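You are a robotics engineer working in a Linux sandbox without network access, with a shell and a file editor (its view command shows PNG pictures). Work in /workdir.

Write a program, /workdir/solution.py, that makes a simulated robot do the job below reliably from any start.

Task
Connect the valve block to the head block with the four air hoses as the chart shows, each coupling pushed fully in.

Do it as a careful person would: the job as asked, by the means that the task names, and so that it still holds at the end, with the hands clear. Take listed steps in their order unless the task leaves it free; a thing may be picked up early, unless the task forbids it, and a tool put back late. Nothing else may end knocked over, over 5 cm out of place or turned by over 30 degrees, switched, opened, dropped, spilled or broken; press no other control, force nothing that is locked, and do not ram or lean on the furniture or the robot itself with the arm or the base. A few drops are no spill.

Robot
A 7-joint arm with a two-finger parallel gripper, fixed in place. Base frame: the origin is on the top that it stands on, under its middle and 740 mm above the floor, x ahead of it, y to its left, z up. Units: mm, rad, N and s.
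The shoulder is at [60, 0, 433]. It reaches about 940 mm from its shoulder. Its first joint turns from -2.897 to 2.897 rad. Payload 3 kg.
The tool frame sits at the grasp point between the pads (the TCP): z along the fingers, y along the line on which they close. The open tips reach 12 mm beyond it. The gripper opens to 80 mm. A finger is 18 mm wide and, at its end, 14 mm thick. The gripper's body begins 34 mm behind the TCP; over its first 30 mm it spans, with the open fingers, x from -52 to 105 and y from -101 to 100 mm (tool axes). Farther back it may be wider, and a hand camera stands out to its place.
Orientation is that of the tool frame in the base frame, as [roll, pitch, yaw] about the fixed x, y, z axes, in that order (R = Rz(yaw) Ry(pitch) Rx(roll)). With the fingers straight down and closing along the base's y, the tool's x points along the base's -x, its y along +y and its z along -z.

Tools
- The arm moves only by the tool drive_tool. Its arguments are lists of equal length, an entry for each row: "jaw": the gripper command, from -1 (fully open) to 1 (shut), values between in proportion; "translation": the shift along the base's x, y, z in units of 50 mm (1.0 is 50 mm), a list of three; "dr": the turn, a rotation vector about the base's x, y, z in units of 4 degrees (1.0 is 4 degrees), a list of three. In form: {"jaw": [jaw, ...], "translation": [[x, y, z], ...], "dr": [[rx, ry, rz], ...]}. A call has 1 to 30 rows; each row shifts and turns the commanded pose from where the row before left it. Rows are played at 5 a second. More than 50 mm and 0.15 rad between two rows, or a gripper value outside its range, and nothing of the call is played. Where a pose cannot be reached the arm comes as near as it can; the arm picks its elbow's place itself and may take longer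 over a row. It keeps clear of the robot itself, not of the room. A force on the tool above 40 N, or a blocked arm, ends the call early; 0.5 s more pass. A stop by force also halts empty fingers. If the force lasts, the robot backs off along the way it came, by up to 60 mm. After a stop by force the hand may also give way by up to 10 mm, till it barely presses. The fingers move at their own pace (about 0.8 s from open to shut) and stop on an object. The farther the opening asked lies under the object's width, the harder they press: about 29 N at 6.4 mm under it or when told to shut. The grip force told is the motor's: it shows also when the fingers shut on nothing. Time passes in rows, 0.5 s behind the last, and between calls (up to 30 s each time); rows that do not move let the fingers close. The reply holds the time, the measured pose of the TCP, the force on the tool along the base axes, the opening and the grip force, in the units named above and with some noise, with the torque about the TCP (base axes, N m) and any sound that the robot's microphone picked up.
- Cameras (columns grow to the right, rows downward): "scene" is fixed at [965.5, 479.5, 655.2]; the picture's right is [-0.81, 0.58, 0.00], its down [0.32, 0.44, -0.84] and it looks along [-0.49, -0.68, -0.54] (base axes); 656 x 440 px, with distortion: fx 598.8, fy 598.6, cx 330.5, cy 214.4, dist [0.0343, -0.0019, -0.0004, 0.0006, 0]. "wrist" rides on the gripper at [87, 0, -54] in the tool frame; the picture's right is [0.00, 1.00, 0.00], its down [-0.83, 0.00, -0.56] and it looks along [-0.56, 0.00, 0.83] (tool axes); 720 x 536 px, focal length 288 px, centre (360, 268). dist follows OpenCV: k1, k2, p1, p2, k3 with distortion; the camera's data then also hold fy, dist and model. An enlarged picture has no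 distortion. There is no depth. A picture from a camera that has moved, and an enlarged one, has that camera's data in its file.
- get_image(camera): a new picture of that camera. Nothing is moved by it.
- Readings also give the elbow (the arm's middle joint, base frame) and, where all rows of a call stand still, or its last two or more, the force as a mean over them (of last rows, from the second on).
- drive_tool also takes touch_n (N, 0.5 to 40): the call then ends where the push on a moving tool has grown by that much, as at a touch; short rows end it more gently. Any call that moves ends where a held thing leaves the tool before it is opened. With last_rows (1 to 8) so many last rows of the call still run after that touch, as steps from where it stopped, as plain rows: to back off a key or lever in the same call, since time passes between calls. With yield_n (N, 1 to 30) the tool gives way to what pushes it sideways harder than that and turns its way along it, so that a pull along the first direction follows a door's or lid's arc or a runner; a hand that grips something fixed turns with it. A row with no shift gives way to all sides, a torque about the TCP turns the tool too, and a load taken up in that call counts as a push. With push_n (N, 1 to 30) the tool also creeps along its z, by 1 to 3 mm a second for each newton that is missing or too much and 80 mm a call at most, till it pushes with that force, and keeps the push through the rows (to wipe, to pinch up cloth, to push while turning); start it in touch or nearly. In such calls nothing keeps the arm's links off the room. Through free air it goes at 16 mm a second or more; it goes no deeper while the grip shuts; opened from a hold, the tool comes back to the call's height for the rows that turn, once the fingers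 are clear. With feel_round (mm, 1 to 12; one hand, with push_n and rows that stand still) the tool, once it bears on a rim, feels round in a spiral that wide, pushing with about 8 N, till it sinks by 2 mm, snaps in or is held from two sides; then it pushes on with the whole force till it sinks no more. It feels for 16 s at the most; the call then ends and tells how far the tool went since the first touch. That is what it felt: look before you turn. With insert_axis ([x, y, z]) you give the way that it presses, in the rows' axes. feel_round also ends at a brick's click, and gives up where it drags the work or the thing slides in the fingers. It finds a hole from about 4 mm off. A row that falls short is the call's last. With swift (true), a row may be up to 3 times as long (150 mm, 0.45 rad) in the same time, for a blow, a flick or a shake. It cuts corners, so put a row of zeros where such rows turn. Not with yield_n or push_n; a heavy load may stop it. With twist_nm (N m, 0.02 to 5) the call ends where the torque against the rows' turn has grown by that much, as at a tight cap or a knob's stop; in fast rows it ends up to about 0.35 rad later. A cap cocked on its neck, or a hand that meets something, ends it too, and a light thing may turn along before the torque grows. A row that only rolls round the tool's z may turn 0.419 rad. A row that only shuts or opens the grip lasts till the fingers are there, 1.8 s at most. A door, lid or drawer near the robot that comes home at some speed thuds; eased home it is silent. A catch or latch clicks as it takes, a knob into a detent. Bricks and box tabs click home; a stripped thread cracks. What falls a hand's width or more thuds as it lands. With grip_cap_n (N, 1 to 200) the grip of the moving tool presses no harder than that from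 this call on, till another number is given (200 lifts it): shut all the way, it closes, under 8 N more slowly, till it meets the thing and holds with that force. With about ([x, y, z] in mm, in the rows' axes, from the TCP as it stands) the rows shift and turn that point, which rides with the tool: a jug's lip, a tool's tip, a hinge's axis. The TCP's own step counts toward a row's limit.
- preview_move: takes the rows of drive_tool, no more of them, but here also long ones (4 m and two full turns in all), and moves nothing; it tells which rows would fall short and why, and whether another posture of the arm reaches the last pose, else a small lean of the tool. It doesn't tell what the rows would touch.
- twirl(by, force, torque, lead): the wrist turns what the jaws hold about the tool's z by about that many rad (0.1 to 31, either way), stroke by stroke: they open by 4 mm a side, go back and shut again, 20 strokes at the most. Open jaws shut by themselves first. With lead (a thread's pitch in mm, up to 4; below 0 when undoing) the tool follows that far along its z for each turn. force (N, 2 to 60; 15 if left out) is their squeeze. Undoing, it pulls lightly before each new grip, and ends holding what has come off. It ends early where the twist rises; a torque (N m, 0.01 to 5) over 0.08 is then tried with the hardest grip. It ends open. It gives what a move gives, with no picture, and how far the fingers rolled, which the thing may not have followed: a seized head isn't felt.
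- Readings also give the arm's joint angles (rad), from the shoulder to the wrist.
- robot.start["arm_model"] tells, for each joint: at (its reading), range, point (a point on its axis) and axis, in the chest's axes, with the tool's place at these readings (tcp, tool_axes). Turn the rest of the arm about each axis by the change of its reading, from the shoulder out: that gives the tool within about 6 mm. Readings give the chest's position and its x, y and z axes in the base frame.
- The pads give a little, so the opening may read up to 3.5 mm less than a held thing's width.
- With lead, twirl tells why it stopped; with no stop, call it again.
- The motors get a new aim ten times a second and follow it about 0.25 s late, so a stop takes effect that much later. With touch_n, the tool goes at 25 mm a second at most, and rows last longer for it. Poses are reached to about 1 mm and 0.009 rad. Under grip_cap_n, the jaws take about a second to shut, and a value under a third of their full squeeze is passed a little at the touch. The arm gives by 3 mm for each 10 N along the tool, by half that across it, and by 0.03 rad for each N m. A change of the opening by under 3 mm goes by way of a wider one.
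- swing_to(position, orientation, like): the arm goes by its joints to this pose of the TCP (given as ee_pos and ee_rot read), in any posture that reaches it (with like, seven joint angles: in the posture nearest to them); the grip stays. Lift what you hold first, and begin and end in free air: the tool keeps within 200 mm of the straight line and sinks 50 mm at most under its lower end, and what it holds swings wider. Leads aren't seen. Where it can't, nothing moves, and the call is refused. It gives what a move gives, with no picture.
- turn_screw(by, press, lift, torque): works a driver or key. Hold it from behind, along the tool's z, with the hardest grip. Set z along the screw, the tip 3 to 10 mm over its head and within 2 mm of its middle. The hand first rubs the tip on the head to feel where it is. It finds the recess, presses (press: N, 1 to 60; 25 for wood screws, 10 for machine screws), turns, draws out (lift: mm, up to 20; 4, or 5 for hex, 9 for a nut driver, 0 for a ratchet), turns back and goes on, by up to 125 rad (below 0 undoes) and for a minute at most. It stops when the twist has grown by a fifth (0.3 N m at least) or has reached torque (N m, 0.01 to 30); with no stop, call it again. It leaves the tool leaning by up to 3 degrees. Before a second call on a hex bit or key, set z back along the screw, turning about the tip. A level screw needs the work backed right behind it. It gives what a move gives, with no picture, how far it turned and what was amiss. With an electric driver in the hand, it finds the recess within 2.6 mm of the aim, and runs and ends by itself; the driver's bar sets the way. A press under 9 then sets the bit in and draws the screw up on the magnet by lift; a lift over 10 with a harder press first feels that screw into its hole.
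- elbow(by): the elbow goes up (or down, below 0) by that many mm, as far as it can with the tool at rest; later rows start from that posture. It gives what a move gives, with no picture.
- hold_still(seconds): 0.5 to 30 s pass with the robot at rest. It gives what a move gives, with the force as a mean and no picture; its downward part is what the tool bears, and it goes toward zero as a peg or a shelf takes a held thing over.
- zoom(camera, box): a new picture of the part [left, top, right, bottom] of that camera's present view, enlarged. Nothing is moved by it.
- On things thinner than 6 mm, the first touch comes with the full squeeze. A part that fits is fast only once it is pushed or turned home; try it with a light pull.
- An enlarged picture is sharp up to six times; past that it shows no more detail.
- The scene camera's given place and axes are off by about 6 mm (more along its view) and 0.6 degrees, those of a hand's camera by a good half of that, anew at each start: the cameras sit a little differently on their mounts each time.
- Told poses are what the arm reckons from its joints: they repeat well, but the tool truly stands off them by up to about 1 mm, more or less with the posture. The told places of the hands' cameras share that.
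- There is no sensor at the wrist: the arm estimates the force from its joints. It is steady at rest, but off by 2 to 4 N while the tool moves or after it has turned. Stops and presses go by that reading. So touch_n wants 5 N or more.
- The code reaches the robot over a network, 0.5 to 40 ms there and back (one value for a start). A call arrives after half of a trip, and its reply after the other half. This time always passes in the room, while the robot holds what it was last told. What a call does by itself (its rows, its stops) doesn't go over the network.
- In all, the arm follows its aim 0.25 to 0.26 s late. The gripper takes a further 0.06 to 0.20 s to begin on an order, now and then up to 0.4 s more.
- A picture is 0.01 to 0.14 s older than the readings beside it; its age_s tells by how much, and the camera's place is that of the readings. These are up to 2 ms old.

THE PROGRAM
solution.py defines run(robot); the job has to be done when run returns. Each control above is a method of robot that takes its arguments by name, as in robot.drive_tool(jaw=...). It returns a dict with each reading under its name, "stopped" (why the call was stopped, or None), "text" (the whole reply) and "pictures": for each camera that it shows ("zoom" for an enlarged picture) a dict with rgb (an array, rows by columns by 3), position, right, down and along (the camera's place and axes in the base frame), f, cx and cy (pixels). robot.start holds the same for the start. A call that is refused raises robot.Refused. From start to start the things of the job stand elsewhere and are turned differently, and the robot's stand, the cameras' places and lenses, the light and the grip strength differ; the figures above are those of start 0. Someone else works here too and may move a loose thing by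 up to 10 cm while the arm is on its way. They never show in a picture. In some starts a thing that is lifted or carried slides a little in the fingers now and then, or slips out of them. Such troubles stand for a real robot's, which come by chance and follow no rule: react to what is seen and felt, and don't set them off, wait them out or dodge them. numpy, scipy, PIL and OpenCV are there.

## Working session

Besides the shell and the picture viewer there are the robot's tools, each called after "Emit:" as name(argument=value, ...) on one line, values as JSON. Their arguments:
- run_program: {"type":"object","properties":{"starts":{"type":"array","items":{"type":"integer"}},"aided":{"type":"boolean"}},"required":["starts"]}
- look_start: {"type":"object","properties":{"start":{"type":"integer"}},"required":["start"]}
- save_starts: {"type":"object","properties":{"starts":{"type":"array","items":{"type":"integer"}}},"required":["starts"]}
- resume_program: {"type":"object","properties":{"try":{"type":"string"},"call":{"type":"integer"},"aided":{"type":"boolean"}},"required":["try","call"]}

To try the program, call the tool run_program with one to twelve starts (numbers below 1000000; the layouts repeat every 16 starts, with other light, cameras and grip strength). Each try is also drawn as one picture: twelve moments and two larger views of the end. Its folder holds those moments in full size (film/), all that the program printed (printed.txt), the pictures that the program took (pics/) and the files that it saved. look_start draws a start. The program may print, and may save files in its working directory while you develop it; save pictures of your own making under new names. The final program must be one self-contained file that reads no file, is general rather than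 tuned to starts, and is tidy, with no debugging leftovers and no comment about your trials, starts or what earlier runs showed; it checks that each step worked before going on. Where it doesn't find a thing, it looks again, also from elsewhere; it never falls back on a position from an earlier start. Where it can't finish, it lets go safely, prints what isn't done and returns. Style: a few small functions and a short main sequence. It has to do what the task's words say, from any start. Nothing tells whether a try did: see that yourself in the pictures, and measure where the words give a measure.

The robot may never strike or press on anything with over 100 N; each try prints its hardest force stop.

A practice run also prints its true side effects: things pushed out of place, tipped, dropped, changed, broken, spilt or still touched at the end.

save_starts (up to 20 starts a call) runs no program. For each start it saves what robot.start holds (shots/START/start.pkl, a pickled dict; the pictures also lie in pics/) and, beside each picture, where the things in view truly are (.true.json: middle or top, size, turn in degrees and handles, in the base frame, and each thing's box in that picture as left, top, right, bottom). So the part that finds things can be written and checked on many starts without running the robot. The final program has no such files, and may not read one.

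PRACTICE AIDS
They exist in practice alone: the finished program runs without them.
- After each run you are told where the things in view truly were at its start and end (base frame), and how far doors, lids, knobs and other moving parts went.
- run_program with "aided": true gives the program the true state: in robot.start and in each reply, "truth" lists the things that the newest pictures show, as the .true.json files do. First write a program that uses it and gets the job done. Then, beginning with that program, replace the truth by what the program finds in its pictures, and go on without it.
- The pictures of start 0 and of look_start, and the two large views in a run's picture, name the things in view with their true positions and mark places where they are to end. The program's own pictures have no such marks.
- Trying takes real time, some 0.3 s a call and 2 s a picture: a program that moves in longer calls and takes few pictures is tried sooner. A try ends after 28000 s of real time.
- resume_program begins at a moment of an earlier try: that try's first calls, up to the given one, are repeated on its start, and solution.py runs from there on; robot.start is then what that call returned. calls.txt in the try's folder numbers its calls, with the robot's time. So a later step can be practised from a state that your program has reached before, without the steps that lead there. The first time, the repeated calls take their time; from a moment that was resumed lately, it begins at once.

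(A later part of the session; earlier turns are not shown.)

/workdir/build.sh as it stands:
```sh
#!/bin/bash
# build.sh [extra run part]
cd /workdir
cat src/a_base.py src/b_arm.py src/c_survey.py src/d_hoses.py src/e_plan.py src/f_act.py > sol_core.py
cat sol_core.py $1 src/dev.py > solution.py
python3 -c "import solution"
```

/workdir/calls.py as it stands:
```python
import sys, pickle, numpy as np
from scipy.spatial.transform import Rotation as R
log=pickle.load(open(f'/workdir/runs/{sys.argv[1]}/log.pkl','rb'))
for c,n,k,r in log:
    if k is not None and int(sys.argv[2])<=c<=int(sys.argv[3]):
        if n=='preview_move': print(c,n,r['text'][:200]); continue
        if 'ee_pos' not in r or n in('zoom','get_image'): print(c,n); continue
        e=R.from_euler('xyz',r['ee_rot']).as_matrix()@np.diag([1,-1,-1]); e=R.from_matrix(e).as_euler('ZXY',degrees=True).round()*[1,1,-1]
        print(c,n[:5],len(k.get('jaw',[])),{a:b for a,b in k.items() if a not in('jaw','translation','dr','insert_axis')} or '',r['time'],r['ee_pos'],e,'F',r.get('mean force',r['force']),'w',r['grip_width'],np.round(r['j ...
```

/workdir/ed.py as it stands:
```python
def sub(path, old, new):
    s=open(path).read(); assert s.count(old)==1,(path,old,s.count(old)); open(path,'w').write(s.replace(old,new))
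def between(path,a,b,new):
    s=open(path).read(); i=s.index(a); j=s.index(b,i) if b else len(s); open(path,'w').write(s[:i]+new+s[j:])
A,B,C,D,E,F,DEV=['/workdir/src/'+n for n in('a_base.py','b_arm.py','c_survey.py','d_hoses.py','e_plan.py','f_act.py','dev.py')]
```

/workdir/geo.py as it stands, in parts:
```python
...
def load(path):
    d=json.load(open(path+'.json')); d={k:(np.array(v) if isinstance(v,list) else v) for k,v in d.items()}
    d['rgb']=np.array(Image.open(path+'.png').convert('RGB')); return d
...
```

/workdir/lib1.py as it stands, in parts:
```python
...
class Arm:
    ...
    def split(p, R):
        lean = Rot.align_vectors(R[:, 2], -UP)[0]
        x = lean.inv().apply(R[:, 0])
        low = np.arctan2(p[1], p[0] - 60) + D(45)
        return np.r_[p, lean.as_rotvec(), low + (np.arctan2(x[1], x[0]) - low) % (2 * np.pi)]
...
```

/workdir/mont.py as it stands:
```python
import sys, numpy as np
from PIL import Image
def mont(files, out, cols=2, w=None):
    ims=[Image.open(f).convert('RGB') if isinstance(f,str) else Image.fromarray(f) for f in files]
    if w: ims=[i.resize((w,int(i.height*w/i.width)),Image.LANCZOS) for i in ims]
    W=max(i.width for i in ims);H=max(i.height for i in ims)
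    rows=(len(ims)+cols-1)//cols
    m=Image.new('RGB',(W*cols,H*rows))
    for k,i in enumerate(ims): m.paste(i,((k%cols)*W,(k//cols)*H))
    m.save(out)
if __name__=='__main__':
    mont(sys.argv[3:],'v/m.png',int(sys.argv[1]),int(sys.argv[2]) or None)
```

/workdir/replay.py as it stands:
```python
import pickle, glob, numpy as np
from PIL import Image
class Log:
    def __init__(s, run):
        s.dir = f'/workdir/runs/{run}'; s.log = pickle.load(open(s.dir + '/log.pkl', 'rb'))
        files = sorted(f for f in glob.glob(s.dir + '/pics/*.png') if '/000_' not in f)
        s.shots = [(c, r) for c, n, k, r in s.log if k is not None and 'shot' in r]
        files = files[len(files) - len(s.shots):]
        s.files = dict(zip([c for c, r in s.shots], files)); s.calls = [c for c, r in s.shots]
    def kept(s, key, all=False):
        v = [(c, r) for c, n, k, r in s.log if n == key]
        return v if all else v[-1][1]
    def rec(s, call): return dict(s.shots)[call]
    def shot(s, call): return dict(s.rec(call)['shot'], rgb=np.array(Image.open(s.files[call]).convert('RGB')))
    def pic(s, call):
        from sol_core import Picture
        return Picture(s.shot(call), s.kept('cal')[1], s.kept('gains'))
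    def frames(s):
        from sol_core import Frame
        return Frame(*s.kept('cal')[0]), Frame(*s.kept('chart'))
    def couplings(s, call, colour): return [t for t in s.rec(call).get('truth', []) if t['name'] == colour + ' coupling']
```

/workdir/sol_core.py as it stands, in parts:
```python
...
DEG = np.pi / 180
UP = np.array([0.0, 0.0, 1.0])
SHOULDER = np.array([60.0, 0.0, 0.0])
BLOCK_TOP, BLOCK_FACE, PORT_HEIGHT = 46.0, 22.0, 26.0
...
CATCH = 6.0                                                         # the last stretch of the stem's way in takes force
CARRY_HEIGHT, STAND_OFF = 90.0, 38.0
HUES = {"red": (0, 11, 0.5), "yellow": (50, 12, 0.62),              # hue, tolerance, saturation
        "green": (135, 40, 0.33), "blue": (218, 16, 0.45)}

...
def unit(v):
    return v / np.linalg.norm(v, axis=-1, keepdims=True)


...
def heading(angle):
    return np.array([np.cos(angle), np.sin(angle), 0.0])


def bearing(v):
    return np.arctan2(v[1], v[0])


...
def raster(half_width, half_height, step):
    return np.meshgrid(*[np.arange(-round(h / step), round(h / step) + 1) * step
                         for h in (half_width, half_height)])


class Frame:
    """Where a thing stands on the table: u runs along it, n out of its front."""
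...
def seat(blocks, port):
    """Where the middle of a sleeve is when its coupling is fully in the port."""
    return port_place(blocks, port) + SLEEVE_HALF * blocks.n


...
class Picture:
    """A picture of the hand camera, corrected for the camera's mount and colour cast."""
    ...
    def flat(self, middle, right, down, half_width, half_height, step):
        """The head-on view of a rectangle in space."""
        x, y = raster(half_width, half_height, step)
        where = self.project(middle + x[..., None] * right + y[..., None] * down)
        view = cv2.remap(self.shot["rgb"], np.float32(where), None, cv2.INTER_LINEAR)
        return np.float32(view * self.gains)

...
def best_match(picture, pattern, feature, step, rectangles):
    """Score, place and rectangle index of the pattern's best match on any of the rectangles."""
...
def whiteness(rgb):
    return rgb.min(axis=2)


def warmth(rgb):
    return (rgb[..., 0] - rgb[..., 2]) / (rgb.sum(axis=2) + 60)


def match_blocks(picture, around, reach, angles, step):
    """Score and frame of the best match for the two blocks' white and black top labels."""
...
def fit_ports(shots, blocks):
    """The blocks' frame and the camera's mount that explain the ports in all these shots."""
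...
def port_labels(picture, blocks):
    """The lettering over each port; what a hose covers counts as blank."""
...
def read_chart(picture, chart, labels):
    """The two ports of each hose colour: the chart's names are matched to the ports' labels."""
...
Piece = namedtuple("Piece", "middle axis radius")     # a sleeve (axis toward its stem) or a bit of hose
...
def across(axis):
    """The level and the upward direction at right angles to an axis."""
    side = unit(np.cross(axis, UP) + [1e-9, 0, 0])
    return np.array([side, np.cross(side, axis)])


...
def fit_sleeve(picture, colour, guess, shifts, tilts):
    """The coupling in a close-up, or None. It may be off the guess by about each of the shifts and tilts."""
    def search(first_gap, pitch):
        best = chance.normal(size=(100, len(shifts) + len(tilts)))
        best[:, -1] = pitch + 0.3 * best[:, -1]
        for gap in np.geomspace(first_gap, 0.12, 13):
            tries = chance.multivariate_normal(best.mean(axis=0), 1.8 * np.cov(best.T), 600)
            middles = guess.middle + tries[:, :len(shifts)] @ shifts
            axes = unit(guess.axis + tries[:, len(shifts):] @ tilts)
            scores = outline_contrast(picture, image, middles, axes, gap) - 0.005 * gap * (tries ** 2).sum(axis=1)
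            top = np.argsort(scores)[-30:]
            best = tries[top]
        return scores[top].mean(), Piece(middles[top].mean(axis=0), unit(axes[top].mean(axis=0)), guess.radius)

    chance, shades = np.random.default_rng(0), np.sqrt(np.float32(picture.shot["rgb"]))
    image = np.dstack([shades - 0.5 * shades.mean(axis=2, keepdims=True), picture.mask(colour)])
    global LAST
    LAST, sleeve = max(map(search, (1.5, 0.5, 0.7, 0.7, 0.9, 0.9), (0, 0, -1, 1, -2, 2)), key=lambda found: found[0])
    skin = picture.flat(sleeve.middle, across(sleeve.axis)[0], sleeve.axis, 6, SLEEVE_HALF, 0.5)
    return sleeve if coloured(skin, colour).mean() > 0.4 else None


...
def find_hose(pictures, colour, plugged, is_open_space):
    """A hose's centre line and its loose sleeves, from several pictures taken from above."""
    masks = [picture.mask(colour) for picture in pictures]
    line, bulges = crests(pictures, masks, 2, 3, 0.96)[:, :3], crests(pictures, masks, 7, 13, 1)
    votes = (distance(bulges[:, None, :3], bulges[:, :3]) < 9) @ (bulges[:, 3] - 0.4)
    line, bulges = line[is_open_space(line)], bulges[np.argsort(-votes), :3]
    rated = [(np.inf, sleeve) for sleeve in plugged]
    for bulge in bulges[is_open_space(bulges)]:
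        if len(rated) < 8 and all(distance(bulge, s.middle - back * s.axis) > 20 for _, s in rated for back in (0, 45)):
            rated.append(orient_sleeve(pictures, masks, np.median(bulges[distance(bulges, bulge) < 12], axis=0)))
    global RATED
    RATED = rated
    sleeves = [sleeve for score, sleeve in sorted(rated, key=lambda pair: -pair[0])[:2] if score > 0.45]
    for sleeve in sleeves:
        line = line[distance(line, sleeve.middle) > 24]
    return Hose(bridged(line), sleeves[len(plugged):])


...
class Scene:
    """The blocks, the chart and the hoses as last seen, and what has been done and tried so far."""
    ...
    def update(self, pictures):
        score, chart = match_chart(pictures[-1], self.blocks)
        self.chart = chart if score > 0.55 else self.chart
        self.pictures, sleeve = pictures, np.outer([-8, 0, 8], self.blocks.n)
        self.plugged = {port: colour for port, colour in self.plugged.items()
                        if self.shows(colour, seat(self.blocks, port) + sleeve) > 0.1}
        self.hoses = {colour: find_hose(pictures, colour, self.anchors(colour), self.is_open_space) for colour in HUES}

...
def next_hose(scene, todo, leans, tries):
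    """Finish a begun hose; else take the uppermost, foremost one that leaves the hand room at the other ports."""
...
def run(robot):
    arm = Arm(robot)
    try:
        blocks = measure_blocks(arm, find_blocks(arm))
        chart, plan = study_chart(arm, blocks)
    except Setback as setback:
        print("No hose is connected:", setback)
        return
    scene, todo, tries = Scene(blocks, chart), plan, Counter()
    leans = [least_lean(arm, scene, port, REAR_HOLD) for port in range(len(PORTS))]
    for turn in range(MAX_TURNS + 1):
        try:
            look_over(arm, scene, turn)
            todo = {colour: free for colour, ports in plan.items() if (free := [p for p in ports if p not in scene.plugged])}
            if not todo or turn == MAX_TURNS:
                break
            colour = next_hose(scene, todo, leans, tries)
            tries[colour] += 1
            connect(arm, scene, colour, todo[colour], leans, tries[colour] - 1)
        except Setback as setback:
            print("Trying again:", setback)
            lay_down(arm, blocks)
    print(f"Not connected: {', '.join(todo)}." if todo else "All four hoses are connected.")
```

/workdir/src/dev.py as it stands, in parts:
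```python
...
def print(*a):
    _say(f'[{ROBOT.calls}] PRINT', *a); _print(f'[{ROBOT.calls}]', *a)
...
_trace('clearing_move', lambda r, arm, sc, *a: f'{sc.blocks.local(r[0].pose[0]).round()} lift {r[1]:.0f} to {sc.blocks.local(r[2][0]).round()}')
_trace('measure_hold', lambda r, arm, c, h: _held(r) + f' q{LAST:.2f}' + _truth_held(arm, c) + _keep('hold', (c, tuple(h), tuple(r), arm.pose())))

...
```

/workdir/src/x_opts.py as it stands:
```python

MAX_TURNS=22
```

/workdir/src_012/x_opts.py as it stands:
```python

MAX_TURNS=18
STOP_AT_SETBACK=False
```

View /workdir/runs/032_start46/film.png

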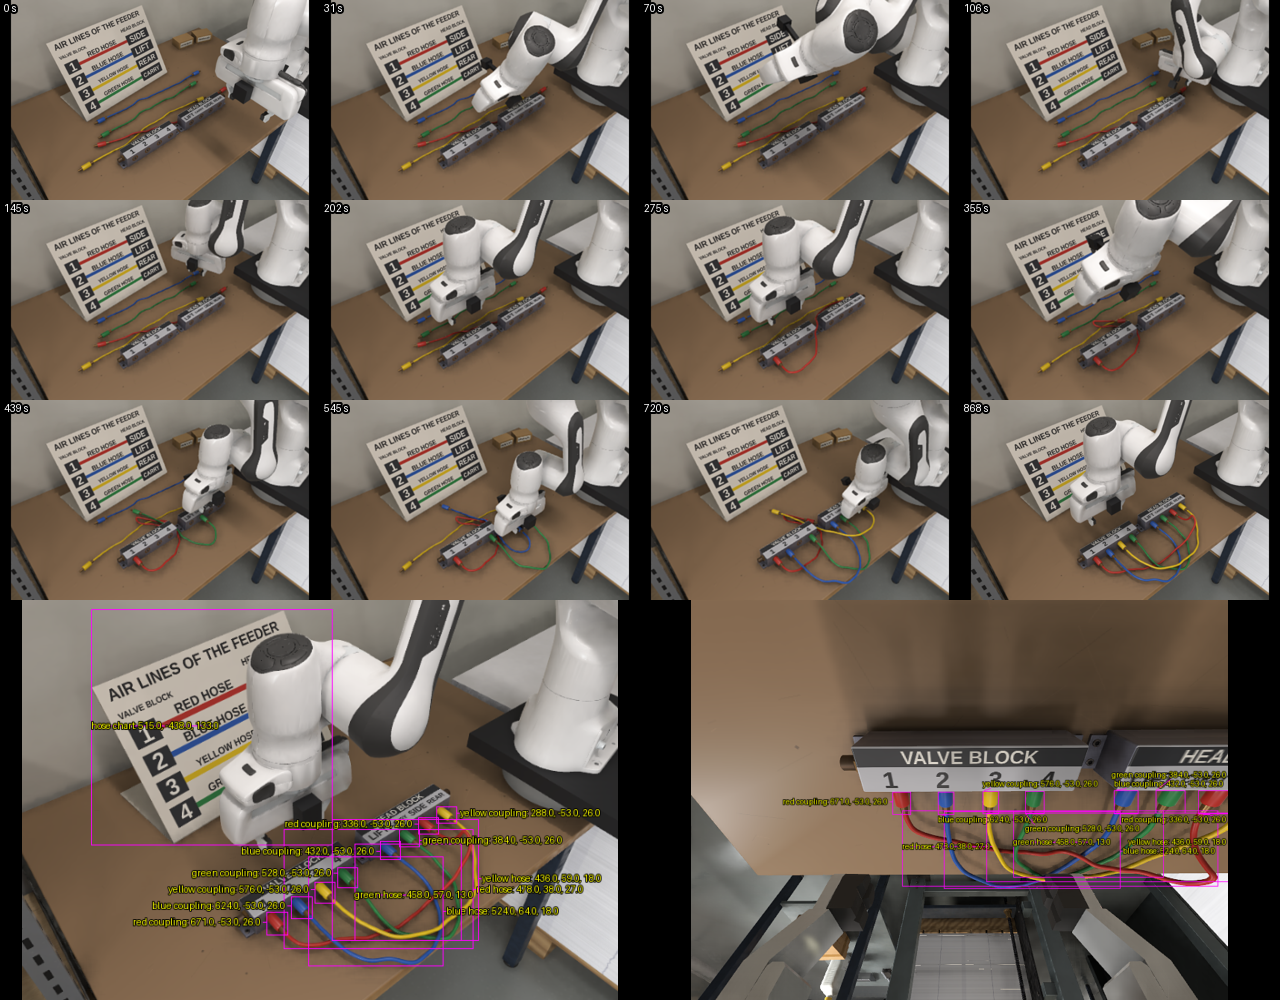

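```bash
cd /workdir && cp -r src src_032 && python3 - <<'EOF'
from ed import *
sub(D,"""    global LAST
    LAST, sleeve = max(""","""    _, sleeve = max(""")
sub(D,"""    global RATED
    RATED = rated
""","")
sub(A,"CARRY_HEIGHT, STAND_OFF = 90.0, 38.0\n","CARRY_HEIGHT, STAND_OFF = 90.0, 38.0\nMAX_TURNS = 40                                                      # rounds of looking and acting\n")
sub(F,"""        except Setback as setback:
            print("Trying again:\"""","""        except (Setback, robot.Refused) as setback:
            print("Trying again:\"""")
sub(F,"""    except Setback as setback:
        print("No hose""","""    except (Setback, robot.Refused) as setback:
        print("No hose""")
sub(A,"return v / np.linalg.norm(v, axis=-1, keepdims=True)","return v / (np.linalg.norm(v, axis=-1, keepdims=True) + 1e-15)")
s=open(DEV).read().replace(" + f' q{LAST:.2f}'",""); open(DEV,'w').write(s)
open('/workdir/src/x_opts.py','w').write('\nMAX_TURNS=28\n')
EOF
./build.sh src/x_opts.py && cat > t_blank.py <<'EOF'
from sol_core import *
from replay import Log
import traceback, warnings
L=Log('032_start41'); b,ch=L.frames()
calls=L.calls[-4:]
for name,fn in (('black',lambda a:a*0),('grey',lambda a:a*0+128),('noise',lambda a:np.random.randint(0,255,a.shape).astype('uint8')),('red',lambda a:(a*0+np.array([200,20,20])).astype('uint8'))):
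    P=[Picture(dict(L.shot(c),rgb=fn(L.shot(c)['rgb'])),np.zeros(6),np.ones(3)) for c in calls]
    try:
        sc=Scene(b,ch); sc.update(P); print(name,{c:(len(h.line),len(h.sleeves)) for c,h in sc.hoses.items()})
        print(next_hose(sc,{'red':[0,6],'blue':[1,4]},[0]*8,Counter()))
        print(read_chart(P[0],ch,port_labels(P[0],b)), match_blocks(P[0],b.origin,40,[0.],2)[0])
        print(fit_sleeve(P[0],'red',Piece(seat(b,2),-b.n,8),np.eye(3),across(-b.n)*.1) is None)
        try: fit_ports([p.shot for p in P],b)
        except Setback as e: print(e)
    except Exception: traceback.print_exc()
EOF
python3 t_blank.py
```

```text
black {'red': (0, 0), 'yellow': (0, 0), 'green': (0, 0), 'blue': (0, 0)}
red
None 0.0
True
the ports were not found
grey {'red': (0, 0), 'yellow': (0, 0), 'green': (0, 0), 'blue': (0, 0)}
red
None 0.11308305710554123
True
the ports were not found
noise {'red': (0, 0), 'yellow': (0, 0), 'green': (1067, 0), 'blue': (0, 0)}
red
None 0.03648495301604271
True
the ports were not found
red {'red': (0, 0), 'yellow': (0, 0), 'green': (0, 0), 'blue': (0, 0)}
red
None 0.004469586070626974
False
the ports were not found
```

Emit:
run_program(starts=[48,49,50,52,53,55,56,59,61,62,57,51], aided=true)

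```text
start 48: the program ran to its end; ended at 739 s after 445 calls; force stops 0; side effects: none; picture: runs/033_start48/film.png
truly, at the start (base frame, mm): red hose middle [468.0, -189.0, 4.0]; red coupling middle [736.0, -179.0, 8.0], turned 92.0 degrees; red coupling middle [199.0, -196.0, 8.0], turned 92.0 degrees; blue hose middle [540.0, -284.0, 4.0]; blue coupling middle [774.0, -296.0, 8.0], turned 87.0 degrees; blue coupling middle [307.0, -269.0, 8.0], turned 87.0 degrees; yellow hose middle [435.0, -147.0, 4.0]; yellow coupling middle [684.0, -139.0, 8.0], turned 92.0 degrees; yellow coupling middle [186.0, -155.0, 8.0], turned 92.0 degrees; green hose middle [418.0, -231.0, 4.0]; green coupling middle [632.0, -229.0, 8.0], turned 90.0 degrees; green coupling middle [204.0, -229.0, 8.0], turned 90.0 degrees; hose chart middle [377.0, -429.0, 133.0], turned -174.0 degrees
truly, at the end (base frame, mm): red hose middle [460.0, 60.0, 13.0]; red coupling middle [622.0, -53.0, 26.0], turned 0.0 degrees; red coupling middle [286.0, -53.0, 26.0], turned 180.0 degrees; blue hose middle [474.0, 65.0, 19.0]; blue coupling middle [574.0, -53.0, 26.0], turned 1.0 degrees; blue coupling middle [382.0, -53.0, 26.0], turned -180.0 degrees; yellow hose middle [389.0, 57.0, 11.0]; yellow coupling middle [526.0, -53.0, 26.0], turned 1.0 degrees; yellow coupling middle [238.0, -53.0, 26.0], turned 180.0 degrees; green hose middle [407.0, 58.0, 17.0]; green coupling middle [478.0, -53.0, 26.0], turned 0.0 degrees; green coupling middle [334.0, -53.0, 26.0], turned -180.0 degrees; hose chart middle [377.0, -429.0, 133.0], turned -174.0 degrees
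[173] Trying again: stopped in row 2: the held thing left the tool; the commanded pose is now the measured one
[445] All four hoses are connected.

start 49: the program ran to its end; ended at 634 s after 386 calls; force stops 0; side effects: none; picture: runs/033_start49/film.png
truly, at the start (base frame, mm): red hose middle [559.0, -159.0, 4.0]; red coupling middle [826.0, -131.0, 8.0], turned 95.0 degrees; red coupling middle [291.0, -185.0, 8.0], turned 96.0 degrees; blue hose middle [546.0, -267.0, 4.0]; blue coupling middle [780.0, -259.0, 8.0], turned 92.0 degrees; blue coupling middle [312.0, -274.0, 8.0], turned 92.0 degrees; yellow hose middle [448.0, -145.0, 6.0]; yellow coupling middle [695.0, -171.0, 9.0], turned 79.0 degrees; yellow coupling middle [199.0, -134.0, 8.0], turned 88.0 degrees; green hose middle [479.0, -228.0, 4.0]; green coupling middle [693.0, -226.0, 8.0], turned 90.0 degrees; green coupling middle [265.0, -226.0, 8.0], turned 90.0 degrees
truly, at the end (base frame, mm): red hose middle [508.0, 61.0, 13.0]; red coupling middle [672.0, -53.0, 26.0], turned 0.0 degrees; red coupling middle [336.0, -53.0, 26.0], turned -180.0 degrees; blue hose middle [530.0, 65.0, 23.0]; blue coupling middle [624.0, -53.0, 26.0], turned 180.0 degrees; blue coupling middle [432.0, -53.0, 26.0], turned -180.0 degrees; yellow hose middle [438.0, 58.0, 11.0]; yellow coupling middle [576.0, -53.0, 26.0], turned 0.0 degrees; yellow coupling middle [288.0, -53.0, 26.0], turned -180.0 degrees; green hose middle [456.0, 58.0, 16.0]; green coupling middle [528.0, -53.0, 26.0], turned -1.0 degrees; green coupling middle [384.0, -53.0, 26.0], turned -179.0 degrees; hose chart middle [490.0, -419.0, 133.0], turned 175.0 degrees
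[386] All four hoses are connected.

start 50: the program ran to its end; ended at 720 s after 428 calls; force stops 0; side effects: none; picture: runs/033_start50/film.png
truly, at the start (base frame, mm): red hose middle [581.0, -146.0, 4.0]; red coupling middle [848.0, -111.0, 8.0], turned 97.0 degrees; red coupling middle [314.0, -180.0, 8.0], turned 97.0 degrees; blue hose middle [491.0, -269.0, 4.0]; blue coupling middle [725.0, -271.0, 8.0], turned 89.0 degrees; blue coupling middle [257.0, -266.0, 8.0], turned 89.0 degrees; yellow hose middle [423.0, -152.0, 6.0]; yellow coupling middle [666.0, -188.0, 9.0], turned 73.0 degrees; yellow coupling middle [174.0, -150.0, 8.0], turned 92.0 degrees; green hose middle [538.0, -223.0, 4.0]; green coupling middle [751.0, -211.0, 8.0], turned 92.0 degrees; green coupling middle [324.0, -230.0, 8.0], turned 93.0 degrees; hose chart middle [384.0, -410.0, 133.0], turned -173.0 degrees
truly, at the end (base frame, mm): red hose middle [509.0, 61.0, 12.0]; red coupling middle [672.0, -53.0, 26.0], turned 0.0 degrees; red coupling middle [336.0, -53.0, 26.0], turned 180.0 degrees; blue hose middle [531.0, 64.0, 21.0]; blue coupling middle [624.0, -53.0, 26.0], turned -180.0 degrees; blue coupling middle [432.0, -53.0, 26.0], turned 1.0 degrees; yellow hose middle [439.0, 58.0, 11.0]; yellow coupling middle [576.0, -53.0, 26.0], turned 0.0 degrees; yellow coupling middle [288.0, -53.0, 26.0], turned 180.0 degrees; green hose middle [457.0, 58.0, 16.0]; green coupling middle [528.0, -53.0, 26.0], turned -1.0 degrees; green coupling middle [384.0, -53.0, 26.0], turned -180.0 degrees; hose chart middle [384.0, -410.0, 133.0], turned -173.0 degrees
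[428] All four hoses are connected.

start 52: the program ran to its end; ended at 656 s after 420 calls; force stops 0; side effects: none; picture: runs/033_start52/film.png
truly, at the start (base frame, mm): red hose middle [510.0, -130.0, 4.0]; red coupling middle [779.0, -115.0, 8.0], turned 93.0 degrees; red coupling middle [241.0, -142.0, 8.0], turned 93.0 degrees; blue hose middle [589.0, -189.0, 4.0]; blue coupling middle [821.0, -162.0, 8.0], turned 96.0 degrees; blue coupling middle [356.0, -214.0, 8.0], turned 96.0 degrees; yellow hose middle [562.0, -86.0, 4.0]; yellow coupling middle [810.0, -78.0, 8.0], turned 92.0 degrees; yellow coupling middle [313.0, -96.0, 8.0], turned 92.0 degrees; green hose middle [459.0, -139.0, 16.0]; green coupling middle [638.0, -39.0, 56.0], turned 130.0 degrees; green coupling middle [255.0, -182.0, 8.0], turned 91.0 degrees; hose chart middle [479.0, -392.0, 133.0], turned 174.0 degrees
truly, at the end (base frame, mm): red hose middle [507.0, 112.0, 19.0]; red coupling middle [672.0, -3.0, 26.0], turned 1.0 degrees; red coupling middle [336.0, -3.0, 26.0], turned -180.0 degrees; blue hose middle [529.0, 115.0, 12.0]; blue coupling middle [624.0, -3.0, 26.0], turned 0.0 degrees; blue coupling middle [432.0, -3.0, 26.0], turned -180.0 degrees; yellow hose middle [438.0, 108.0, 13.0]; yellow coupling middle [576.0, -3.0, 26.0], turned 0.0 degrees; yellow coupling middle [288.0, -3.0, 26.0], turned 180.0 degrees; green hose middle [454.0, 106.0, 17.0]; green coupling middle [528.0, -3.0, 26.0], turned -1.0 degrees; green coupling middle [384.0, -3.0, 26.0], turned -180.0 degrees; hose chart middle [479.0, -392.0, 133.0], turned 174.0 degrees
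[307] Trying again: stopped in row 1: the held thing left the tool; the commanded pose is now the measured one
[333] Trying again: stopped in row 1: the held thing left the tool; the commanded pose is now the measured one
[420] All four hoses are connected.

start 53: the program ran to its end; ended at 624 s after 409 calls; force stops 0; side effects: none; picture: runs/033_start53/film.png
truly, at the start (base frame, mm): red hose middle [604.0, -78.0, 4.0]; red coupling middle [872.0, -63.0, 8.0], turned 93.0 degrees; red coupling middle [335.0, -91.0, 8.0], turned 93.0 degrees; blue hose middle [536.0, -174.0, 4.0]; blue coupling middle [769.0, -193.0, 8.0], turned 85.0 degrees; blue coupling middle [303.0, -153.0, 8.0], turned 85.0 degrees; yellow hose middle [454.0, 100.0, 4.0]; yellow coupling middle [699.0, 60.0, 8.0], turned 85.0 degrees; yellow coupling middle [219.0, 176.0, 8.0], turned 63.0 degrees; green hose middle [414.0, -134.0, 4.0]; green coupling middle [628.0, -142.0, 8.0], turned 87.0 degrees; green coupling middle [200.0, -122.0, 8.0], turned 87.0 degrees; hose chart middle [410.0, -316.0, 133.0], turned 180.0 degrees
truly, at the end (base frame, mm): red hose middle [509.0, 161.0, 13.0]; red coupling middle [672.0, 47.0, 26.0], turned 1.0 degrees; red coupling middle [336.0, 47.0, 26.0], turned -180.0 degrees; blue hose middle [530.0, 165.0, 21.0]; blue coupling middle [624.0, 47.0, 26.0], turned -179.0 degrees; blue coupling middle [432.0, 47.0, 26.0], turned 0.0 degrees; yellow hose middle [434.0, 159.0, 12.0]; yellow coupling middle [576.0, 47.0, 26.0], turned 1.0 degrees; yellow coupling middle [288.0, 47.0, 26.0], turned 180.0 degrees; green hose middle [457.0, 158.0, 16.0]; green coupling middle [528.0, 47.0, 26.0], turned 0.0 degrees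; green coupling middle [384.0, 47.0, 26.0], turned -180.0 degrees; hose chart middle [410.0, -316.0, 133.0], turned 180.0 degrees
[252] Trying again: stopped in row 1: the held thing left the tool; the commanded pose is now the measured one
[409] All four hoses are connected.

start 55: the program ran to its end; ended at 578 s after 363 calls; force stops 0; side effects: none; picture: runs/033_start55/film.png
truly, at the start (base frame, mm): red hose middle [551.0, -154.0, 4.0]; red coupling middle [819.0, -178.0, 8.0], turned 87.0 degrees; red coupling middle [283.0, -129.0, 8.0], turned 90.0 degrees; blue hose middle [518.0, -223.0, 4.0]; blue coupling middle [750.0, -195.0, 8.0], turned 97.0 degrees; blue coupling middle [285.0, -250.0, 8.0], turned 97.0 degrees; yellow hose middle [534.0, 32.0, 4.0]; yellow coupling middle [781.0, 1.0, 8.0], turned 83.0 degrees; yellow coupling middle [287.0, 62.0, 8.0], turned 83.0 degrees; green hose middle [444.0, -149.0, 6.0]; green coupling middle [642.0, -77.0, 8.0], turned 117.0 degrees; green coupling middle [233.0, -170.0, 8.0], turned 88.0 degrees; hose chart middle [525.0, -390.0, 133.0], turned -175.0 degrees
truly, at the end (base frame, mm): red hose middle [506.0, 113.0, 16.0]; red coupling middle [671.0, -3.0, 26.0], turned 1.0 degrees; red coupling middle [336.0, -3.0, 26.0], turned 180.0 degrees; blue hose middle [524.0, 115.0, 20.0]; blue coupling middle [624.0, -3.0, 26.0], turned 1.0 degrees; blue coupling middle [432.0, -3.0, 26.0], turned -179.0 degrees; yellow hose middle [434.0, 109.0, 11.0]; yellow coupling middle [576.0, -3.0, 26.0], turned 0.0 degrees; yellow coupling middle [288.0, -3.0, 26.0], turned 180.0 degrees; green hose middle [458.0, 108.0, 14.0]; green coupling middle [528.0, -3.0, 26.0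], turned -1.0 degrees; green coupling middle [384.0, -3.0, 26.0], turned -179.0 degrees; hose chart middle [525.0, -390.0, 133.0], turned -175.0 degrees
[229] Trying again: a pose is out of reach
[363] All four hoses are connected.

start 56: the program ran to its end; ended at 29 s after 15 calls; force stops 0; side effects: none; picture: runs/033_start56/film.png
truly, at the start (base frame, mm): red hose middle [567.0, -1.0, 4.0]; red coupling middle [817.0, -67.0, 8.0], turned 58.0 degrees; red coupling middle [306.0, -35.0, 8.0], turned 107.0 degrees; blue hose middle [582.0, -250.0, 7.0]; blue coupling middle [815.0, -235.0, 8.0], turned 91.0 degrees; blue coupling middle [348.0, -271.0, 8.0], turned 94.0 degrees; yellow hose middle [467.0, -151.0, 4.0]; yellow coupling middle [716.0, -150.0, 8.0], turned 90.0 degrees; yellow coupling middle [218.0, -153.0, 8.0], turned 90.0 degrees; green hose middle [602.0, -255.0, 4.0]; green coupling middle [814.0, -282.0, 8.0], turned 88.0 degrees; green coupling middle [394.0, -209.0, 8.0], turned 79.0 degrees; hose chart middle [519.0, -407.0, 133.0], turned -177.0 degrees
truly, at the end (base frame, mm): red hose middle [567.0, -1.0, 4.0]; red coupling middle [817.0, -67.0, 8.0], turned 58.0 degrees; red coupling middle [306.0, -35.0, 8.0], turned 107.0 degrees; blue hose middle [582.0, -250.0, 7.0]; blue coupling middle [815.0, -235.0, 8.0], turned 91.0 degrees; blue coupling middle [348.0, -271.0, 8.0], turned 94.0 degrees; yellow hose middle [467.0, -151.0, 4.0]; yellow coupling middle [716.0, -150.0, 8.0], turned 90.0 degrees; yellow coupling middle [218.0, -153.0, 8.0], turned 90.0 degrees; green hose middle [602.0, -255.0, 4.0]; green coupling middle [814.0, -282.0, 8.0], turned 88.0 degrees; green coupling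 middle [394.0, -209.0, 8.0], turned 79.0 degrees; hose chart middle [517.0, -446.0, 133.0], turned -174.0 degrees
[15] No hose is connected: the ports were not found

start 59: the program ran to its end; ended at 657 s after 399 calls; force stops 0; side effects: none; picture: runs/033_start59/film.png
truly, at the start (base frame, mm): red hose middle [564.0, -156.0, 4.0]; red coupling middle [833.0, -132.0, 8.0], turned 97.0 degrees; red coupling middle [296.0, -174.0, 8.0], turned 96.0 degrees; blue hose middle [439.0, -232.0, 5.0]; blue coupling middle [667.0, -283.0, 8.0], turned 75.0 degrees; blue coupling middle [210.0, -180.0, 8.0], turned 75.0 degrees; yellow hose middle [526.0, -38.0, 4.0]; yellow coupling middle [773.0, -64.0, 8.0], turned 84.0 degrees; yellow coupling middle [278.0, -12.0, 8.0], turned 84.0 degrees; green hose middle [586.0, -269.0, 4.0]; green coupling middle [794.0, -219.0, 8.0], turned 102.0 degrees; green coupling middle [377.0, -316.0, 8.0], turned 103.0 degrees; hose chart middle [520.0, -457.0, 133.0], turned 177.0 degrees
truly, at the end (base frame, mm): red hose middle [508.0, 62.0, 12.0]; red coupling middle [672.0, -53.0, 26.0], turned 0.0 degrees; red coupling middle [336.0, -53.0, 26.0], turned -180.0 degrees; blue hose middle [531.0, 65.0, 17.0]; blue coupling middle [624.0, -53.0, 26.0], turned 0.0 degrees; blue coupling middle [432.0, -53.0, 26.0], turned -179.0 degrees; yellow hose middle [434.0, 59.0, 12.0]; yellow coupling middle [576.0, -53.0, 26.0], turned 0.0 degrees; yellow coupling middle [288.0, -53.0, 26.0], turned 180.0 degrees; green hose middle [456.0, 58.0, 20.0]; green coupling middle [528.0, -53.0, 26.0], turned 0.0 degrees; green coupling middle [384.0, -53.0, 26.0], turned -179.0 degrees; hose chart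 middle [520.0, -457.0, 133.0], turned 177.0 degrees
[127] Trying again: the hand met something on its way down
[399] All four hoses are connected.

start 61: the program ran to its end; ended at 710 s after 480 calls; force stops 0; side effects: none; picture: runs/033_start61/film.png
truly, at the start (base frame, mm): red hose middle [490.0, -168.0, 4.0]; red coupling middle [758.0, -160.0, 8.0], turned 94.0 degrees; red coupling middle [223.0, -146.0, 8.0], turned 80.0 degrees; blue hose middle [355.0, -258.0, 4.0]; blue coupling middle [589.0, -265.0, 8.0], turned 88.0 degrees; yellow hose middle [495.0, -18.0, 4.0]; yellow coupling middle [743.0, -30.0, 8.0], turned 87.0 degrees; yellow coupling middle [246.0, -6.0, 8.0], turned 87.0 degrees; green hose middle [304.0, -197.0, 4.0]; green coupling middle [517.0, -218.0, 8.0], turned 84.0 degrees
truly, at the end (base frame, mm): red hose middle [405.0, 62.0, 13.0]; red coupling middle [572.0, -53.0, 26.0], turned 1.0 degrees; red coupling middle [236.0, -53.0, 26.0], turned 179.0 degrees; blue hose middle [425.0, 65.0, 18.0]; blue coupling middle [524.0, -53.0, 26.0], turned 0.0 degrees; blue coupling middle [332.0, -53.0, 26.0], turned -180.0 degrees; yellow hose middle [333.0, 58.0, 13.0]; yellow coupling middle [476.0, -53.0, 26.0], turned 1.0 degrees; green hose middle [358.0, 58.0, 18.0]; green coupling middle [428.0, -53.0, 26.0], turned 0.0 degrees; green coupling middle [284.0, -53.0, 26.0], turned -180.0 degrees; hose chart middle [423.0, -418.0, 133.0], turned -179.0 degrees
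[98] Trying again: the yellow coupling has not latched yet
[212] Trying again: stopped in row 3: the held thing left the tool; the commanded pose is now the measured one
[480] All four hoses are connected.

start 62: the program ran to its end; ended at 768 s after 453 calls; force stops 0; side effects: none; picture: runs/033_start62/film.png
truly, at the start (base frame, mm): red hose middle [463.0, -137.0, 6.0]; red coupling middle [724.0, -192.0, 8.0], turned -110.0 degrees; red coupling middle [196.0, -128.0, 9.0], turned -87.0 degrees; blue hose middle [438.0, -285.0, 4.0]; blue coupling middle [672.0, -289.0, 8.0], turned 89.0 degrees; blue coupling middle [204.0, -279.0, 8.0], turned 89.0 degrees; yellow hose middle [555.0, -156.0, 4.0]; yellow coupling middle [803.0, -147.0, 8.0], turned 91.0 degrees; yellow coupling middle [308.0, -145.0, 8.0], turned 79.0 degrees; green hose middle [479.0, -230.0, 4.0]; green coupling middle [693.0, -223.0, 8.0], turned 91.0 degrees; green coupling middle [265.0, -232.0, 8.0], turned 91.0 degrees
truly, at the end (base frame, mm): red hose middle [498.0, 54.0, 12.0]; red coupling middle [672.0, -53.0, 26.0], turned -179.0 degrees; red coupling middle [336.0, -53.0, 26.0], turned -1.0 degrees; blue hose middle [524.0, 65.0, 21.0]; blue coupling middle [624.0, -53.0, 26.0], turned 0.0 degrees; blue coupling middle [432.0, -53.0, 26.0], turned -180.0 degrees; yellow hose middle [438.0, 58.0, 14.0]; yellow coupling middle [576.0, -53.0, 26.0], turned 0.0 degrees; yellow coupling middle [288.0, -53.0, 26.0], turned 180.0 degrees; green hose middle [456.0, 58.0, 18.0]; green coupling middle [528.0, -53.0, 26.0], turned 0.0 degrees; green coupling middle [384.0, -53.0, 26.0], turned -179.0 degrees; hose chart middle [515.0, -438.0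, 133.0], turned -174.0 degrees
[38] Trying again: there is no room to take the red hose
[57] Trying again: there is no room to take the red hose
[77] Trying again: there is no room to take the red hose
[97] Trying again: there is no room to take the red hose
[453] All four hoses are connected.

start 57: the program ran to its end; ended at 780 s after 503 calls; force stops 0; side effects: none; picture: runs/033_start57/film.png
truly, at the start (base frame, mm): red hose middle [425.0, 188.0, 4.0]; red coupling middle [600.0, 393.0, 8.0], turned 139.0 degrees; red coupling middle [255.0, -19.0, 8.0], turned 144.0 degrees; blue hose middle [638.0, 177.0, 4.0]; blue coupling middle [825.0, 318.0, 8.0], turned 127.0 degrees; blue coupling middle [451.0, 37.0, 8.0], turned 127.0 degrees; yellow hose middle [382.0, 349.0, 4.0]; yellow coupling middle [557.0, 526.0, 8.0], turned 135.0 degrees; yellow coupling middle [208.0, 171.0, 8.0], turned 135.0 degrees; green hose middle [381.0, 100.0, 6.0]; green coupling middle [555.0, 222.0, 8.0], turned 130.0 degrees; green coupling middle [188.0, 11.0, 8.0], turned 110.0 degrees
truly, at the end (base frame, mm): red hose middle [282.0, 367.0, 13.0]; red coupling middle [477.0, 402.0, 26.0], turned 45.0 degrees; red coupling middle [240.0, 165.0, 26.0], turned -135.0 degrees; blue hose middle [294.0, 386.0, 21.0]; blue coupling middle [443.0, 368.0, 26.0], turned -134.0 degrees; blue coupling middle [308.0, 233.0, 26.0], turned 45.0 degrees; yellow hose middle [230.0, 313.0, 13.0]; yellow coupling middle [409.0, 334.0, 26.0], turned 46.0 degrees; yellow coupling middle [206.0, 131.0, 26.0], turned -135.0 degrees; green hose middle [247.0, 329.0, 17.0]; green coupling middle [375.0, 301.0, 26.0], turned 45.0 degrees; green coupling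 middle [274.0, 199.0, 26.0], turned -135.0 degrees; hose chart middle [642.0, 7.0, 133.0], turned -136.0 degrees
[411] Trying again: stopped in row 2: the held thing left the tool; the commanded pose is now the measured one
[503] All four hoses are connected.

start 51: the program ran to its end; ended at 673 s after 410 calls; force stops 0; side effects: none; picture: runs/033_start51/film.png
truly, at the start (base frame, mm): red hose middle [439.0, 426.0, 4.0]; red coupling middle [590.0, 647.0, 8.0], turned 150.0 degrees; red coupling middle [257.0, 230.0, 8.0], turned 132.0 degrees; blue hose middle [471.0, 328.0, 4.0]; blue coupling middle [619.0, 509.0, 8.0], turned 140.0 degrees; blue coupling middle [321.0, 149.0, 8.0], turned 140.0 degrees; yellow hose middle [328.0, 360.0, 4.0]; yellow coupling middle [525.0, 506.0, 8.0], turned 119.0 degrees; yellow coupling middle [175.0, 167.0, 8.0], turned 153.0 degrees; green hose middle [379.0, 273.0, 4.0]; green coupling middle [525.0, 429.0, 8.0], turned 136.0 degrees; green coupling middle [230.0, 120.0, 8.0], turned 136.0 degrees
truly, at the end (base frame, mm): red hose middle [211.0, 509.0, 12.0]; red coupling middle [406.0, 544.0, 26.0], turned 46.0 degrees; red coupling middle [169.0, 306.0, 26.0], turned -135.0 degrees; blue hose middle [219.0, 523.0, 17.0]; blue coupling middle [372.0, 510.0, 26.0], turned 46.0 degrees; blue coupling middle [237.0, 374.0, 26.0], turned -135.0 degrees; yellow hose middle [163.0, 455.0, 13.0]; yellow coupling middle [339.0, 476.0, 26.0], turned 45.0 degrees; yellow coupling middle [135.0, 272.0, 26.0], turned -136.0 degrees; green hose middle [175.0, 469.0, 16.0]; green coupling middle [305.0, 442.0, 26.0], turned 45.0 degrees; green coupling middle [203.0, 340.0, 26.0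], turned -134.0 degrees; hose chart middle [589.0, 230.0, 133.0], turned -134.0 degrees
[44] Trying again: there is no room to take the yellow hose
[59] Trying again: there is no room to take the yellow hose
[410] All four hoses are connected.
```

```bash
cd /workdir && cat runs/033_start56/dev.txt; python3 calls.py 033_start56 0 15 | cut -c1-120; cat raw.py; python3 - <<'EOF'
from replay import Log
print(Log('033_start56').calls)
EOF
python3 raw.py 3 480 033_start56 3 5 7 9 11 13 15
```

```text
[15] PRINT No hose is connected: the ports were not found
1 drive 4  1.3 [493.2, -170.9, 419.9] [-180.    0.   -0.] F [-0.5, 1.8, 1.3] w 80.1 
2 drive 16  5.0 [464.4, 108.2, 450.2] [-75.  -0.  30.] F [2.2, -0.9, -3.4] w 80.1 
3 get_image
4 drive 29  13.2 [484.4, -99.7, 340.8] [90. -0. 25.] F [-0.8, 2.9, 4.9] w 80.1 
5 get_image
6 drive 8  15.5 [476.5, -241.3, 110.8] [90.  0. 55.] F [2.2, -0.4, 3.5] w 80.1 
7 get_image
8 drive 15  19.0 [426.3, -190.5, 120.5] [170.  -0.  -0.] F [1.2, 0.8, 2.3] w 80.1 
9 get_image
10 drive 26  24.7 [506.7, -190.6, 120.6] [-10.  -0.  -0.] F [1.1, 0.5, -5.0] w 80.1 
11 get_image
12 drive 11  27.5 [356.6, -140.2, 120.8] [-80.   0.  -0.] F [1.4, 0.1, -5.7] w 80.1 
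13 get_image
14 drive 6  29.2 [516.3, -140.8, 120.5] [-80.   0.  -0.] F [1.0, 0.7, -3.2] w 80.1 
15 get_image
import sys,cv2,numpy as np
from replay import Log
from mont import mont
L=Log(sys.argv[3]); w=int(sys.argv[2]); ims=[]
for a in sys.argv[4:]:
    if 'start' in a: L=Log(a); continue
    k=min(L.calls,key=lambda c:abs(c-int(a))); im=L.pic(k).shot['rgb']
    im=cv2.resize(np.uint8((im*min(2,90/np.median(im))).clip(0,255)),(w,w*im.shape[0]//im.shape[1]),interpolation=cv2.INTER_AREA)
    cv2.putText(im,str(k),(4,14),0,.5,(255,255,255),1); ims.append(im)
mont(ims,'v/m.png',int(sys.argv[1]))
[3, 5, 7, 9, 11, 13, 15]Traceback (most recent call last):
  File "/workdir/raw.py", line 7, in <module>
    k=min(L.calls,key=lambda c:abs(c-int(a))); im=L.pic(k).shot['rgb']
                                                  ~~~~~^^^
  File "/workdir/replay.py", line 17, in pic
    return Picture(s.shot(call), s.kept('cal')[1], s.kept('gains'))
                                 ~~~~~~^^^^^^^
  File "/workdir/replay.py", line 12, in kept
    return v if all else v[-1][1]
                         ~^^^^
IndexError: list index out of range
```

View /workdir/v/m.png

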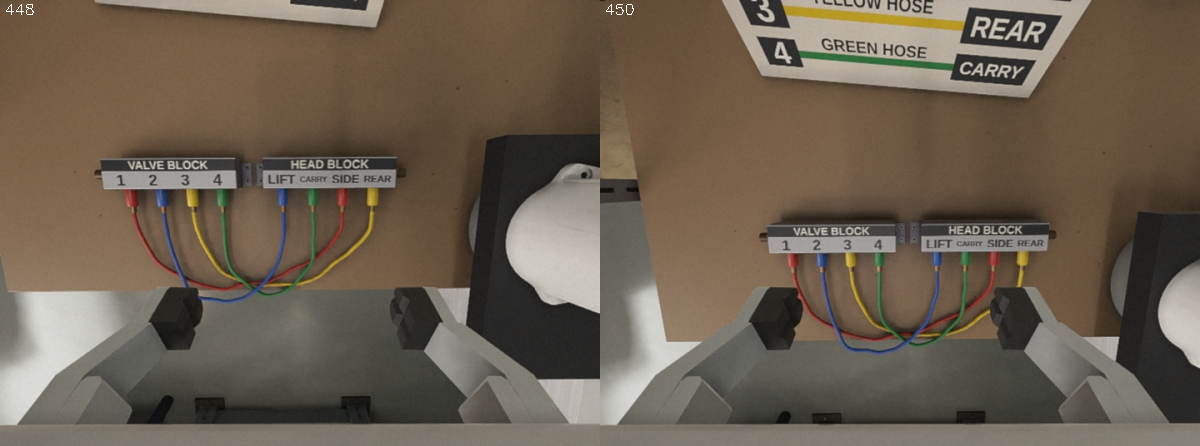

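```bash
cd /workdir && cat > t_flip.py <<'EOF'
from sol_core import *
from replay import Log
from mont import mont
L=Log('033_start56'); P=[Picture(L.shot(c),np.zeros(6),np.ones(3)) for c in (3,5)]
mont([p.shot['rgb'] for p in P],'v/m.png',2)
sector = Frame(*(SHOULDER + 420 * heading(15*DEG))[:2], 15*DEG)
for lo in (-90,90):
    s,g=match_blocks(P[0], sector.origin, 420, np.arange(lo, lo+180, 3) * DEG, 4); print(s,g.origin,g.angle/DEG)
    s,g=match_blocks(P[1], g.origin, 40, g.angle + np.arange(-5, 5.1, 0.5) * DEG, 2); print('  ',s,g.origin,g.angle/DEG)
EOF
python3 t_flip.py
```

```text
0.6817386746406555 [485.68884704 -83.29600106   0.        ] 0.0
   0.7051429152488708 [477.68884704 -85.29600106   0.        ] 0.0
0.6826485395431519 [485.68884704 -67.29600106   0.        ] 180.0
   0.6184402704238892 [477.68884704 -69.29600106   0.        ] 180.0
```

View /workdir/v/m.png

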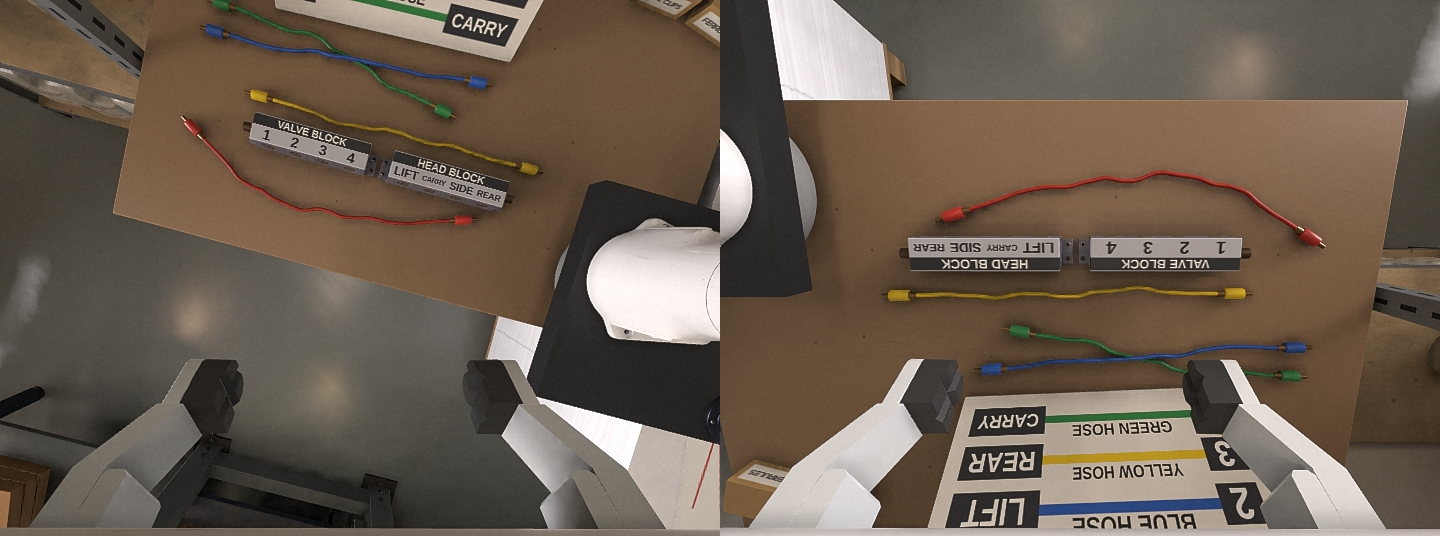

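```bash
cd /workdir && cat > t_flip2.py <<'EOF'
from sol_core import *
from replay import Log
import glob, os, pickle
from mont import mont
data={}
for d in sorted(glob.glob('runs/*/log.pkl'))[::-1]:
    run=d.split('/')[1]; st=int(run.split('start')[1].split('_')[0])
    if st in data: continue
    try:
        L=Log(run)
        if L.calls[:2]!=[3,5]: continue
        b=L.frames()[0] if st!=56 else Frame(480,-86,0)
    except Exception as e: continue
    data[st]=([L.shot(c) for c in (3,5)],(*b.origin[:2],b.angle))
pickle.dump(data,open('flipset.pkl','wb')); print(len(data))
W=[];M=[]
for st,(S,b) in sorted(data.items()):
    b=Frame(*b); p=Picture(S[1],np.zeros(6),np.ones(3))
    s,g=match_blocks(p,b.origin,40,b.angle+np.arange(-2,2.1,.5)*DEG,2)
    f=p.flat(g.origin+BLOCK_TOP*UP,g.u,g.n,250,50,2); W.append(whiteness(f)); M.append(300*warmth(f))
W=np.array(W);M=np.array(M)
np.set_printoptions(linewidth=200)
u,n=raster(250,50,2)
for name,sel in (('title',abs(abs(u[0])-120)<55),('ends',(abs(abs(u[0])-120)>70)&(abs(abs(u[0])-120)<98))):
    print(name); print(n[::2,0]); print(W[:,::2][:,:,sel].mean(axis=(0,2)).astype(int)); print(M[:,::2][:,:,sel].mean(axis=(0,2)).astype(int))
print(sorted(set((round(Frame(*b).angle/DEG/5)*5, round(bearing(Frame(*b).origin-SHOULDER)/DEG/5)*5) for S,b in data.values())))
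EOF
python3 t_flip2.py
```

```text
43
title
[-50 -46 -42 -38 -34 -30 -26 -22 -18 -14 -10  -6  -2   2   6  10  14  18  22  26  30  34  38  42  46  50]
[ 44  44  41  38  33  27  28  83 106 103 112  70 140 128 123 124 128 144  72  58  60  62  63  64  65  65]
[44 39 38 37 36 35 27  5  7  8  8  6  3  3  3  3  3  3 22 35 35 36 38 38 39 42]
ends
[-50 -46 -42 -38 -34 -30 -26 -22 -18 -14 -10  -6  -2   2   6  10  14  18  22  26  30  34  38  42  46  50]
[ 47  47  46  44  41  37  38  80  45  45  46  66 137 123 117 116 121 141  73  59  61  62  63  65  66  66]
[44 42 40 39 38 37 30  5  2  2  2  4  3  3  3  3  4  4 24 37 37 38 40 39 40 40]
[(0, -15), (0, -10), (0, -5), (0, 0), (45, 40), (45, 60)]
```

```bash
cd /workdir && cat > t_flip3.py <<'EOF'
from sol_core import *
import pickle
data=pickle.load(open('flipset.pkl','rb'))
def mb(picture, around, reach, angles, step, k, title):
    u, n = raster(240, 32, step)
    aside=abs(abs(u) - 120)
    label = (aside < 100) & (abs(n) < BLOCK_FACE)
    if title: light=np.where(n>-6,130,np.where(aside<62,100,45)); bg=50
    else: light=np.where(n > -6, 130, 65); bg=60
    pattern = np.dstack([np.where(label, light, bg), np.where(label, 0, k/6)])
    planes = [(around + BLOCK_TOP * UP, heading(a), heading(a + 90 * DEG), 240 + reach, 32 + reach) for a in angles]
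    score, place, index = best_match(picture, pattern, lambda rgb: np.dstack([whiteness(rgb), k * warmth(rgb)]), step, planes)
    return score, Frame(*place[:2], angles[index])
for k,title in ((300,0),(300,1),(200,1),(100,1)):
    R=[]
    for st,(S,b) in sorted(data.items()):
        b=Frame(*b); P=[Picture(s,np.zeros(6),np.ones(3)) for s in S]
        R.append([mb(p,b.origin,40,b.angle+flip+angles*DEG,step,k,title)[0] for p,step,angles in zip(P,(4,2),(np.arange(-3,4,3),np.arange(-2,2.1,.5))) for flip in (0,np.pi)])
    R=np.array(R); print(k,title,'min',R.min(0).round(2),'max',R.max(0).round(2),'margins',np.sort(R[:,0]-R[:,1])[:4].round(2),np.sort(R[:,2]-R[:,3])[:4].round(2))
EOF
python3 t_flip3.py
```

```text
300 0 min [0.48 0.36 0.66 0.53] max [0.79 0.72 0.76 0.66] margins [0.01 0.01 0.01 0.01] [0.07 0.08 0.08 0.08]
300 1 min [0.5  0.32 0.69 0.5 ] max [0.86 0.68 0.82 0.61] margins [0.04 0.08 0.09 0.09] [0.13 0.15 0.16 0.16]
200 1 min [0.5  0.33 0.69 0.53] max [0.88 0.72 0.83 0.66] margins [0.03 0.06 0.06 0.07] [0.09 0.11 0.13 0.13]
100 1 min [0.51 0.36 0.69 0.56] max [0.89 0.75 0.84 0.71] margins [0.02 0.04 0.04 0.05] [0.07 0.08 0.1  0.1 ]
```

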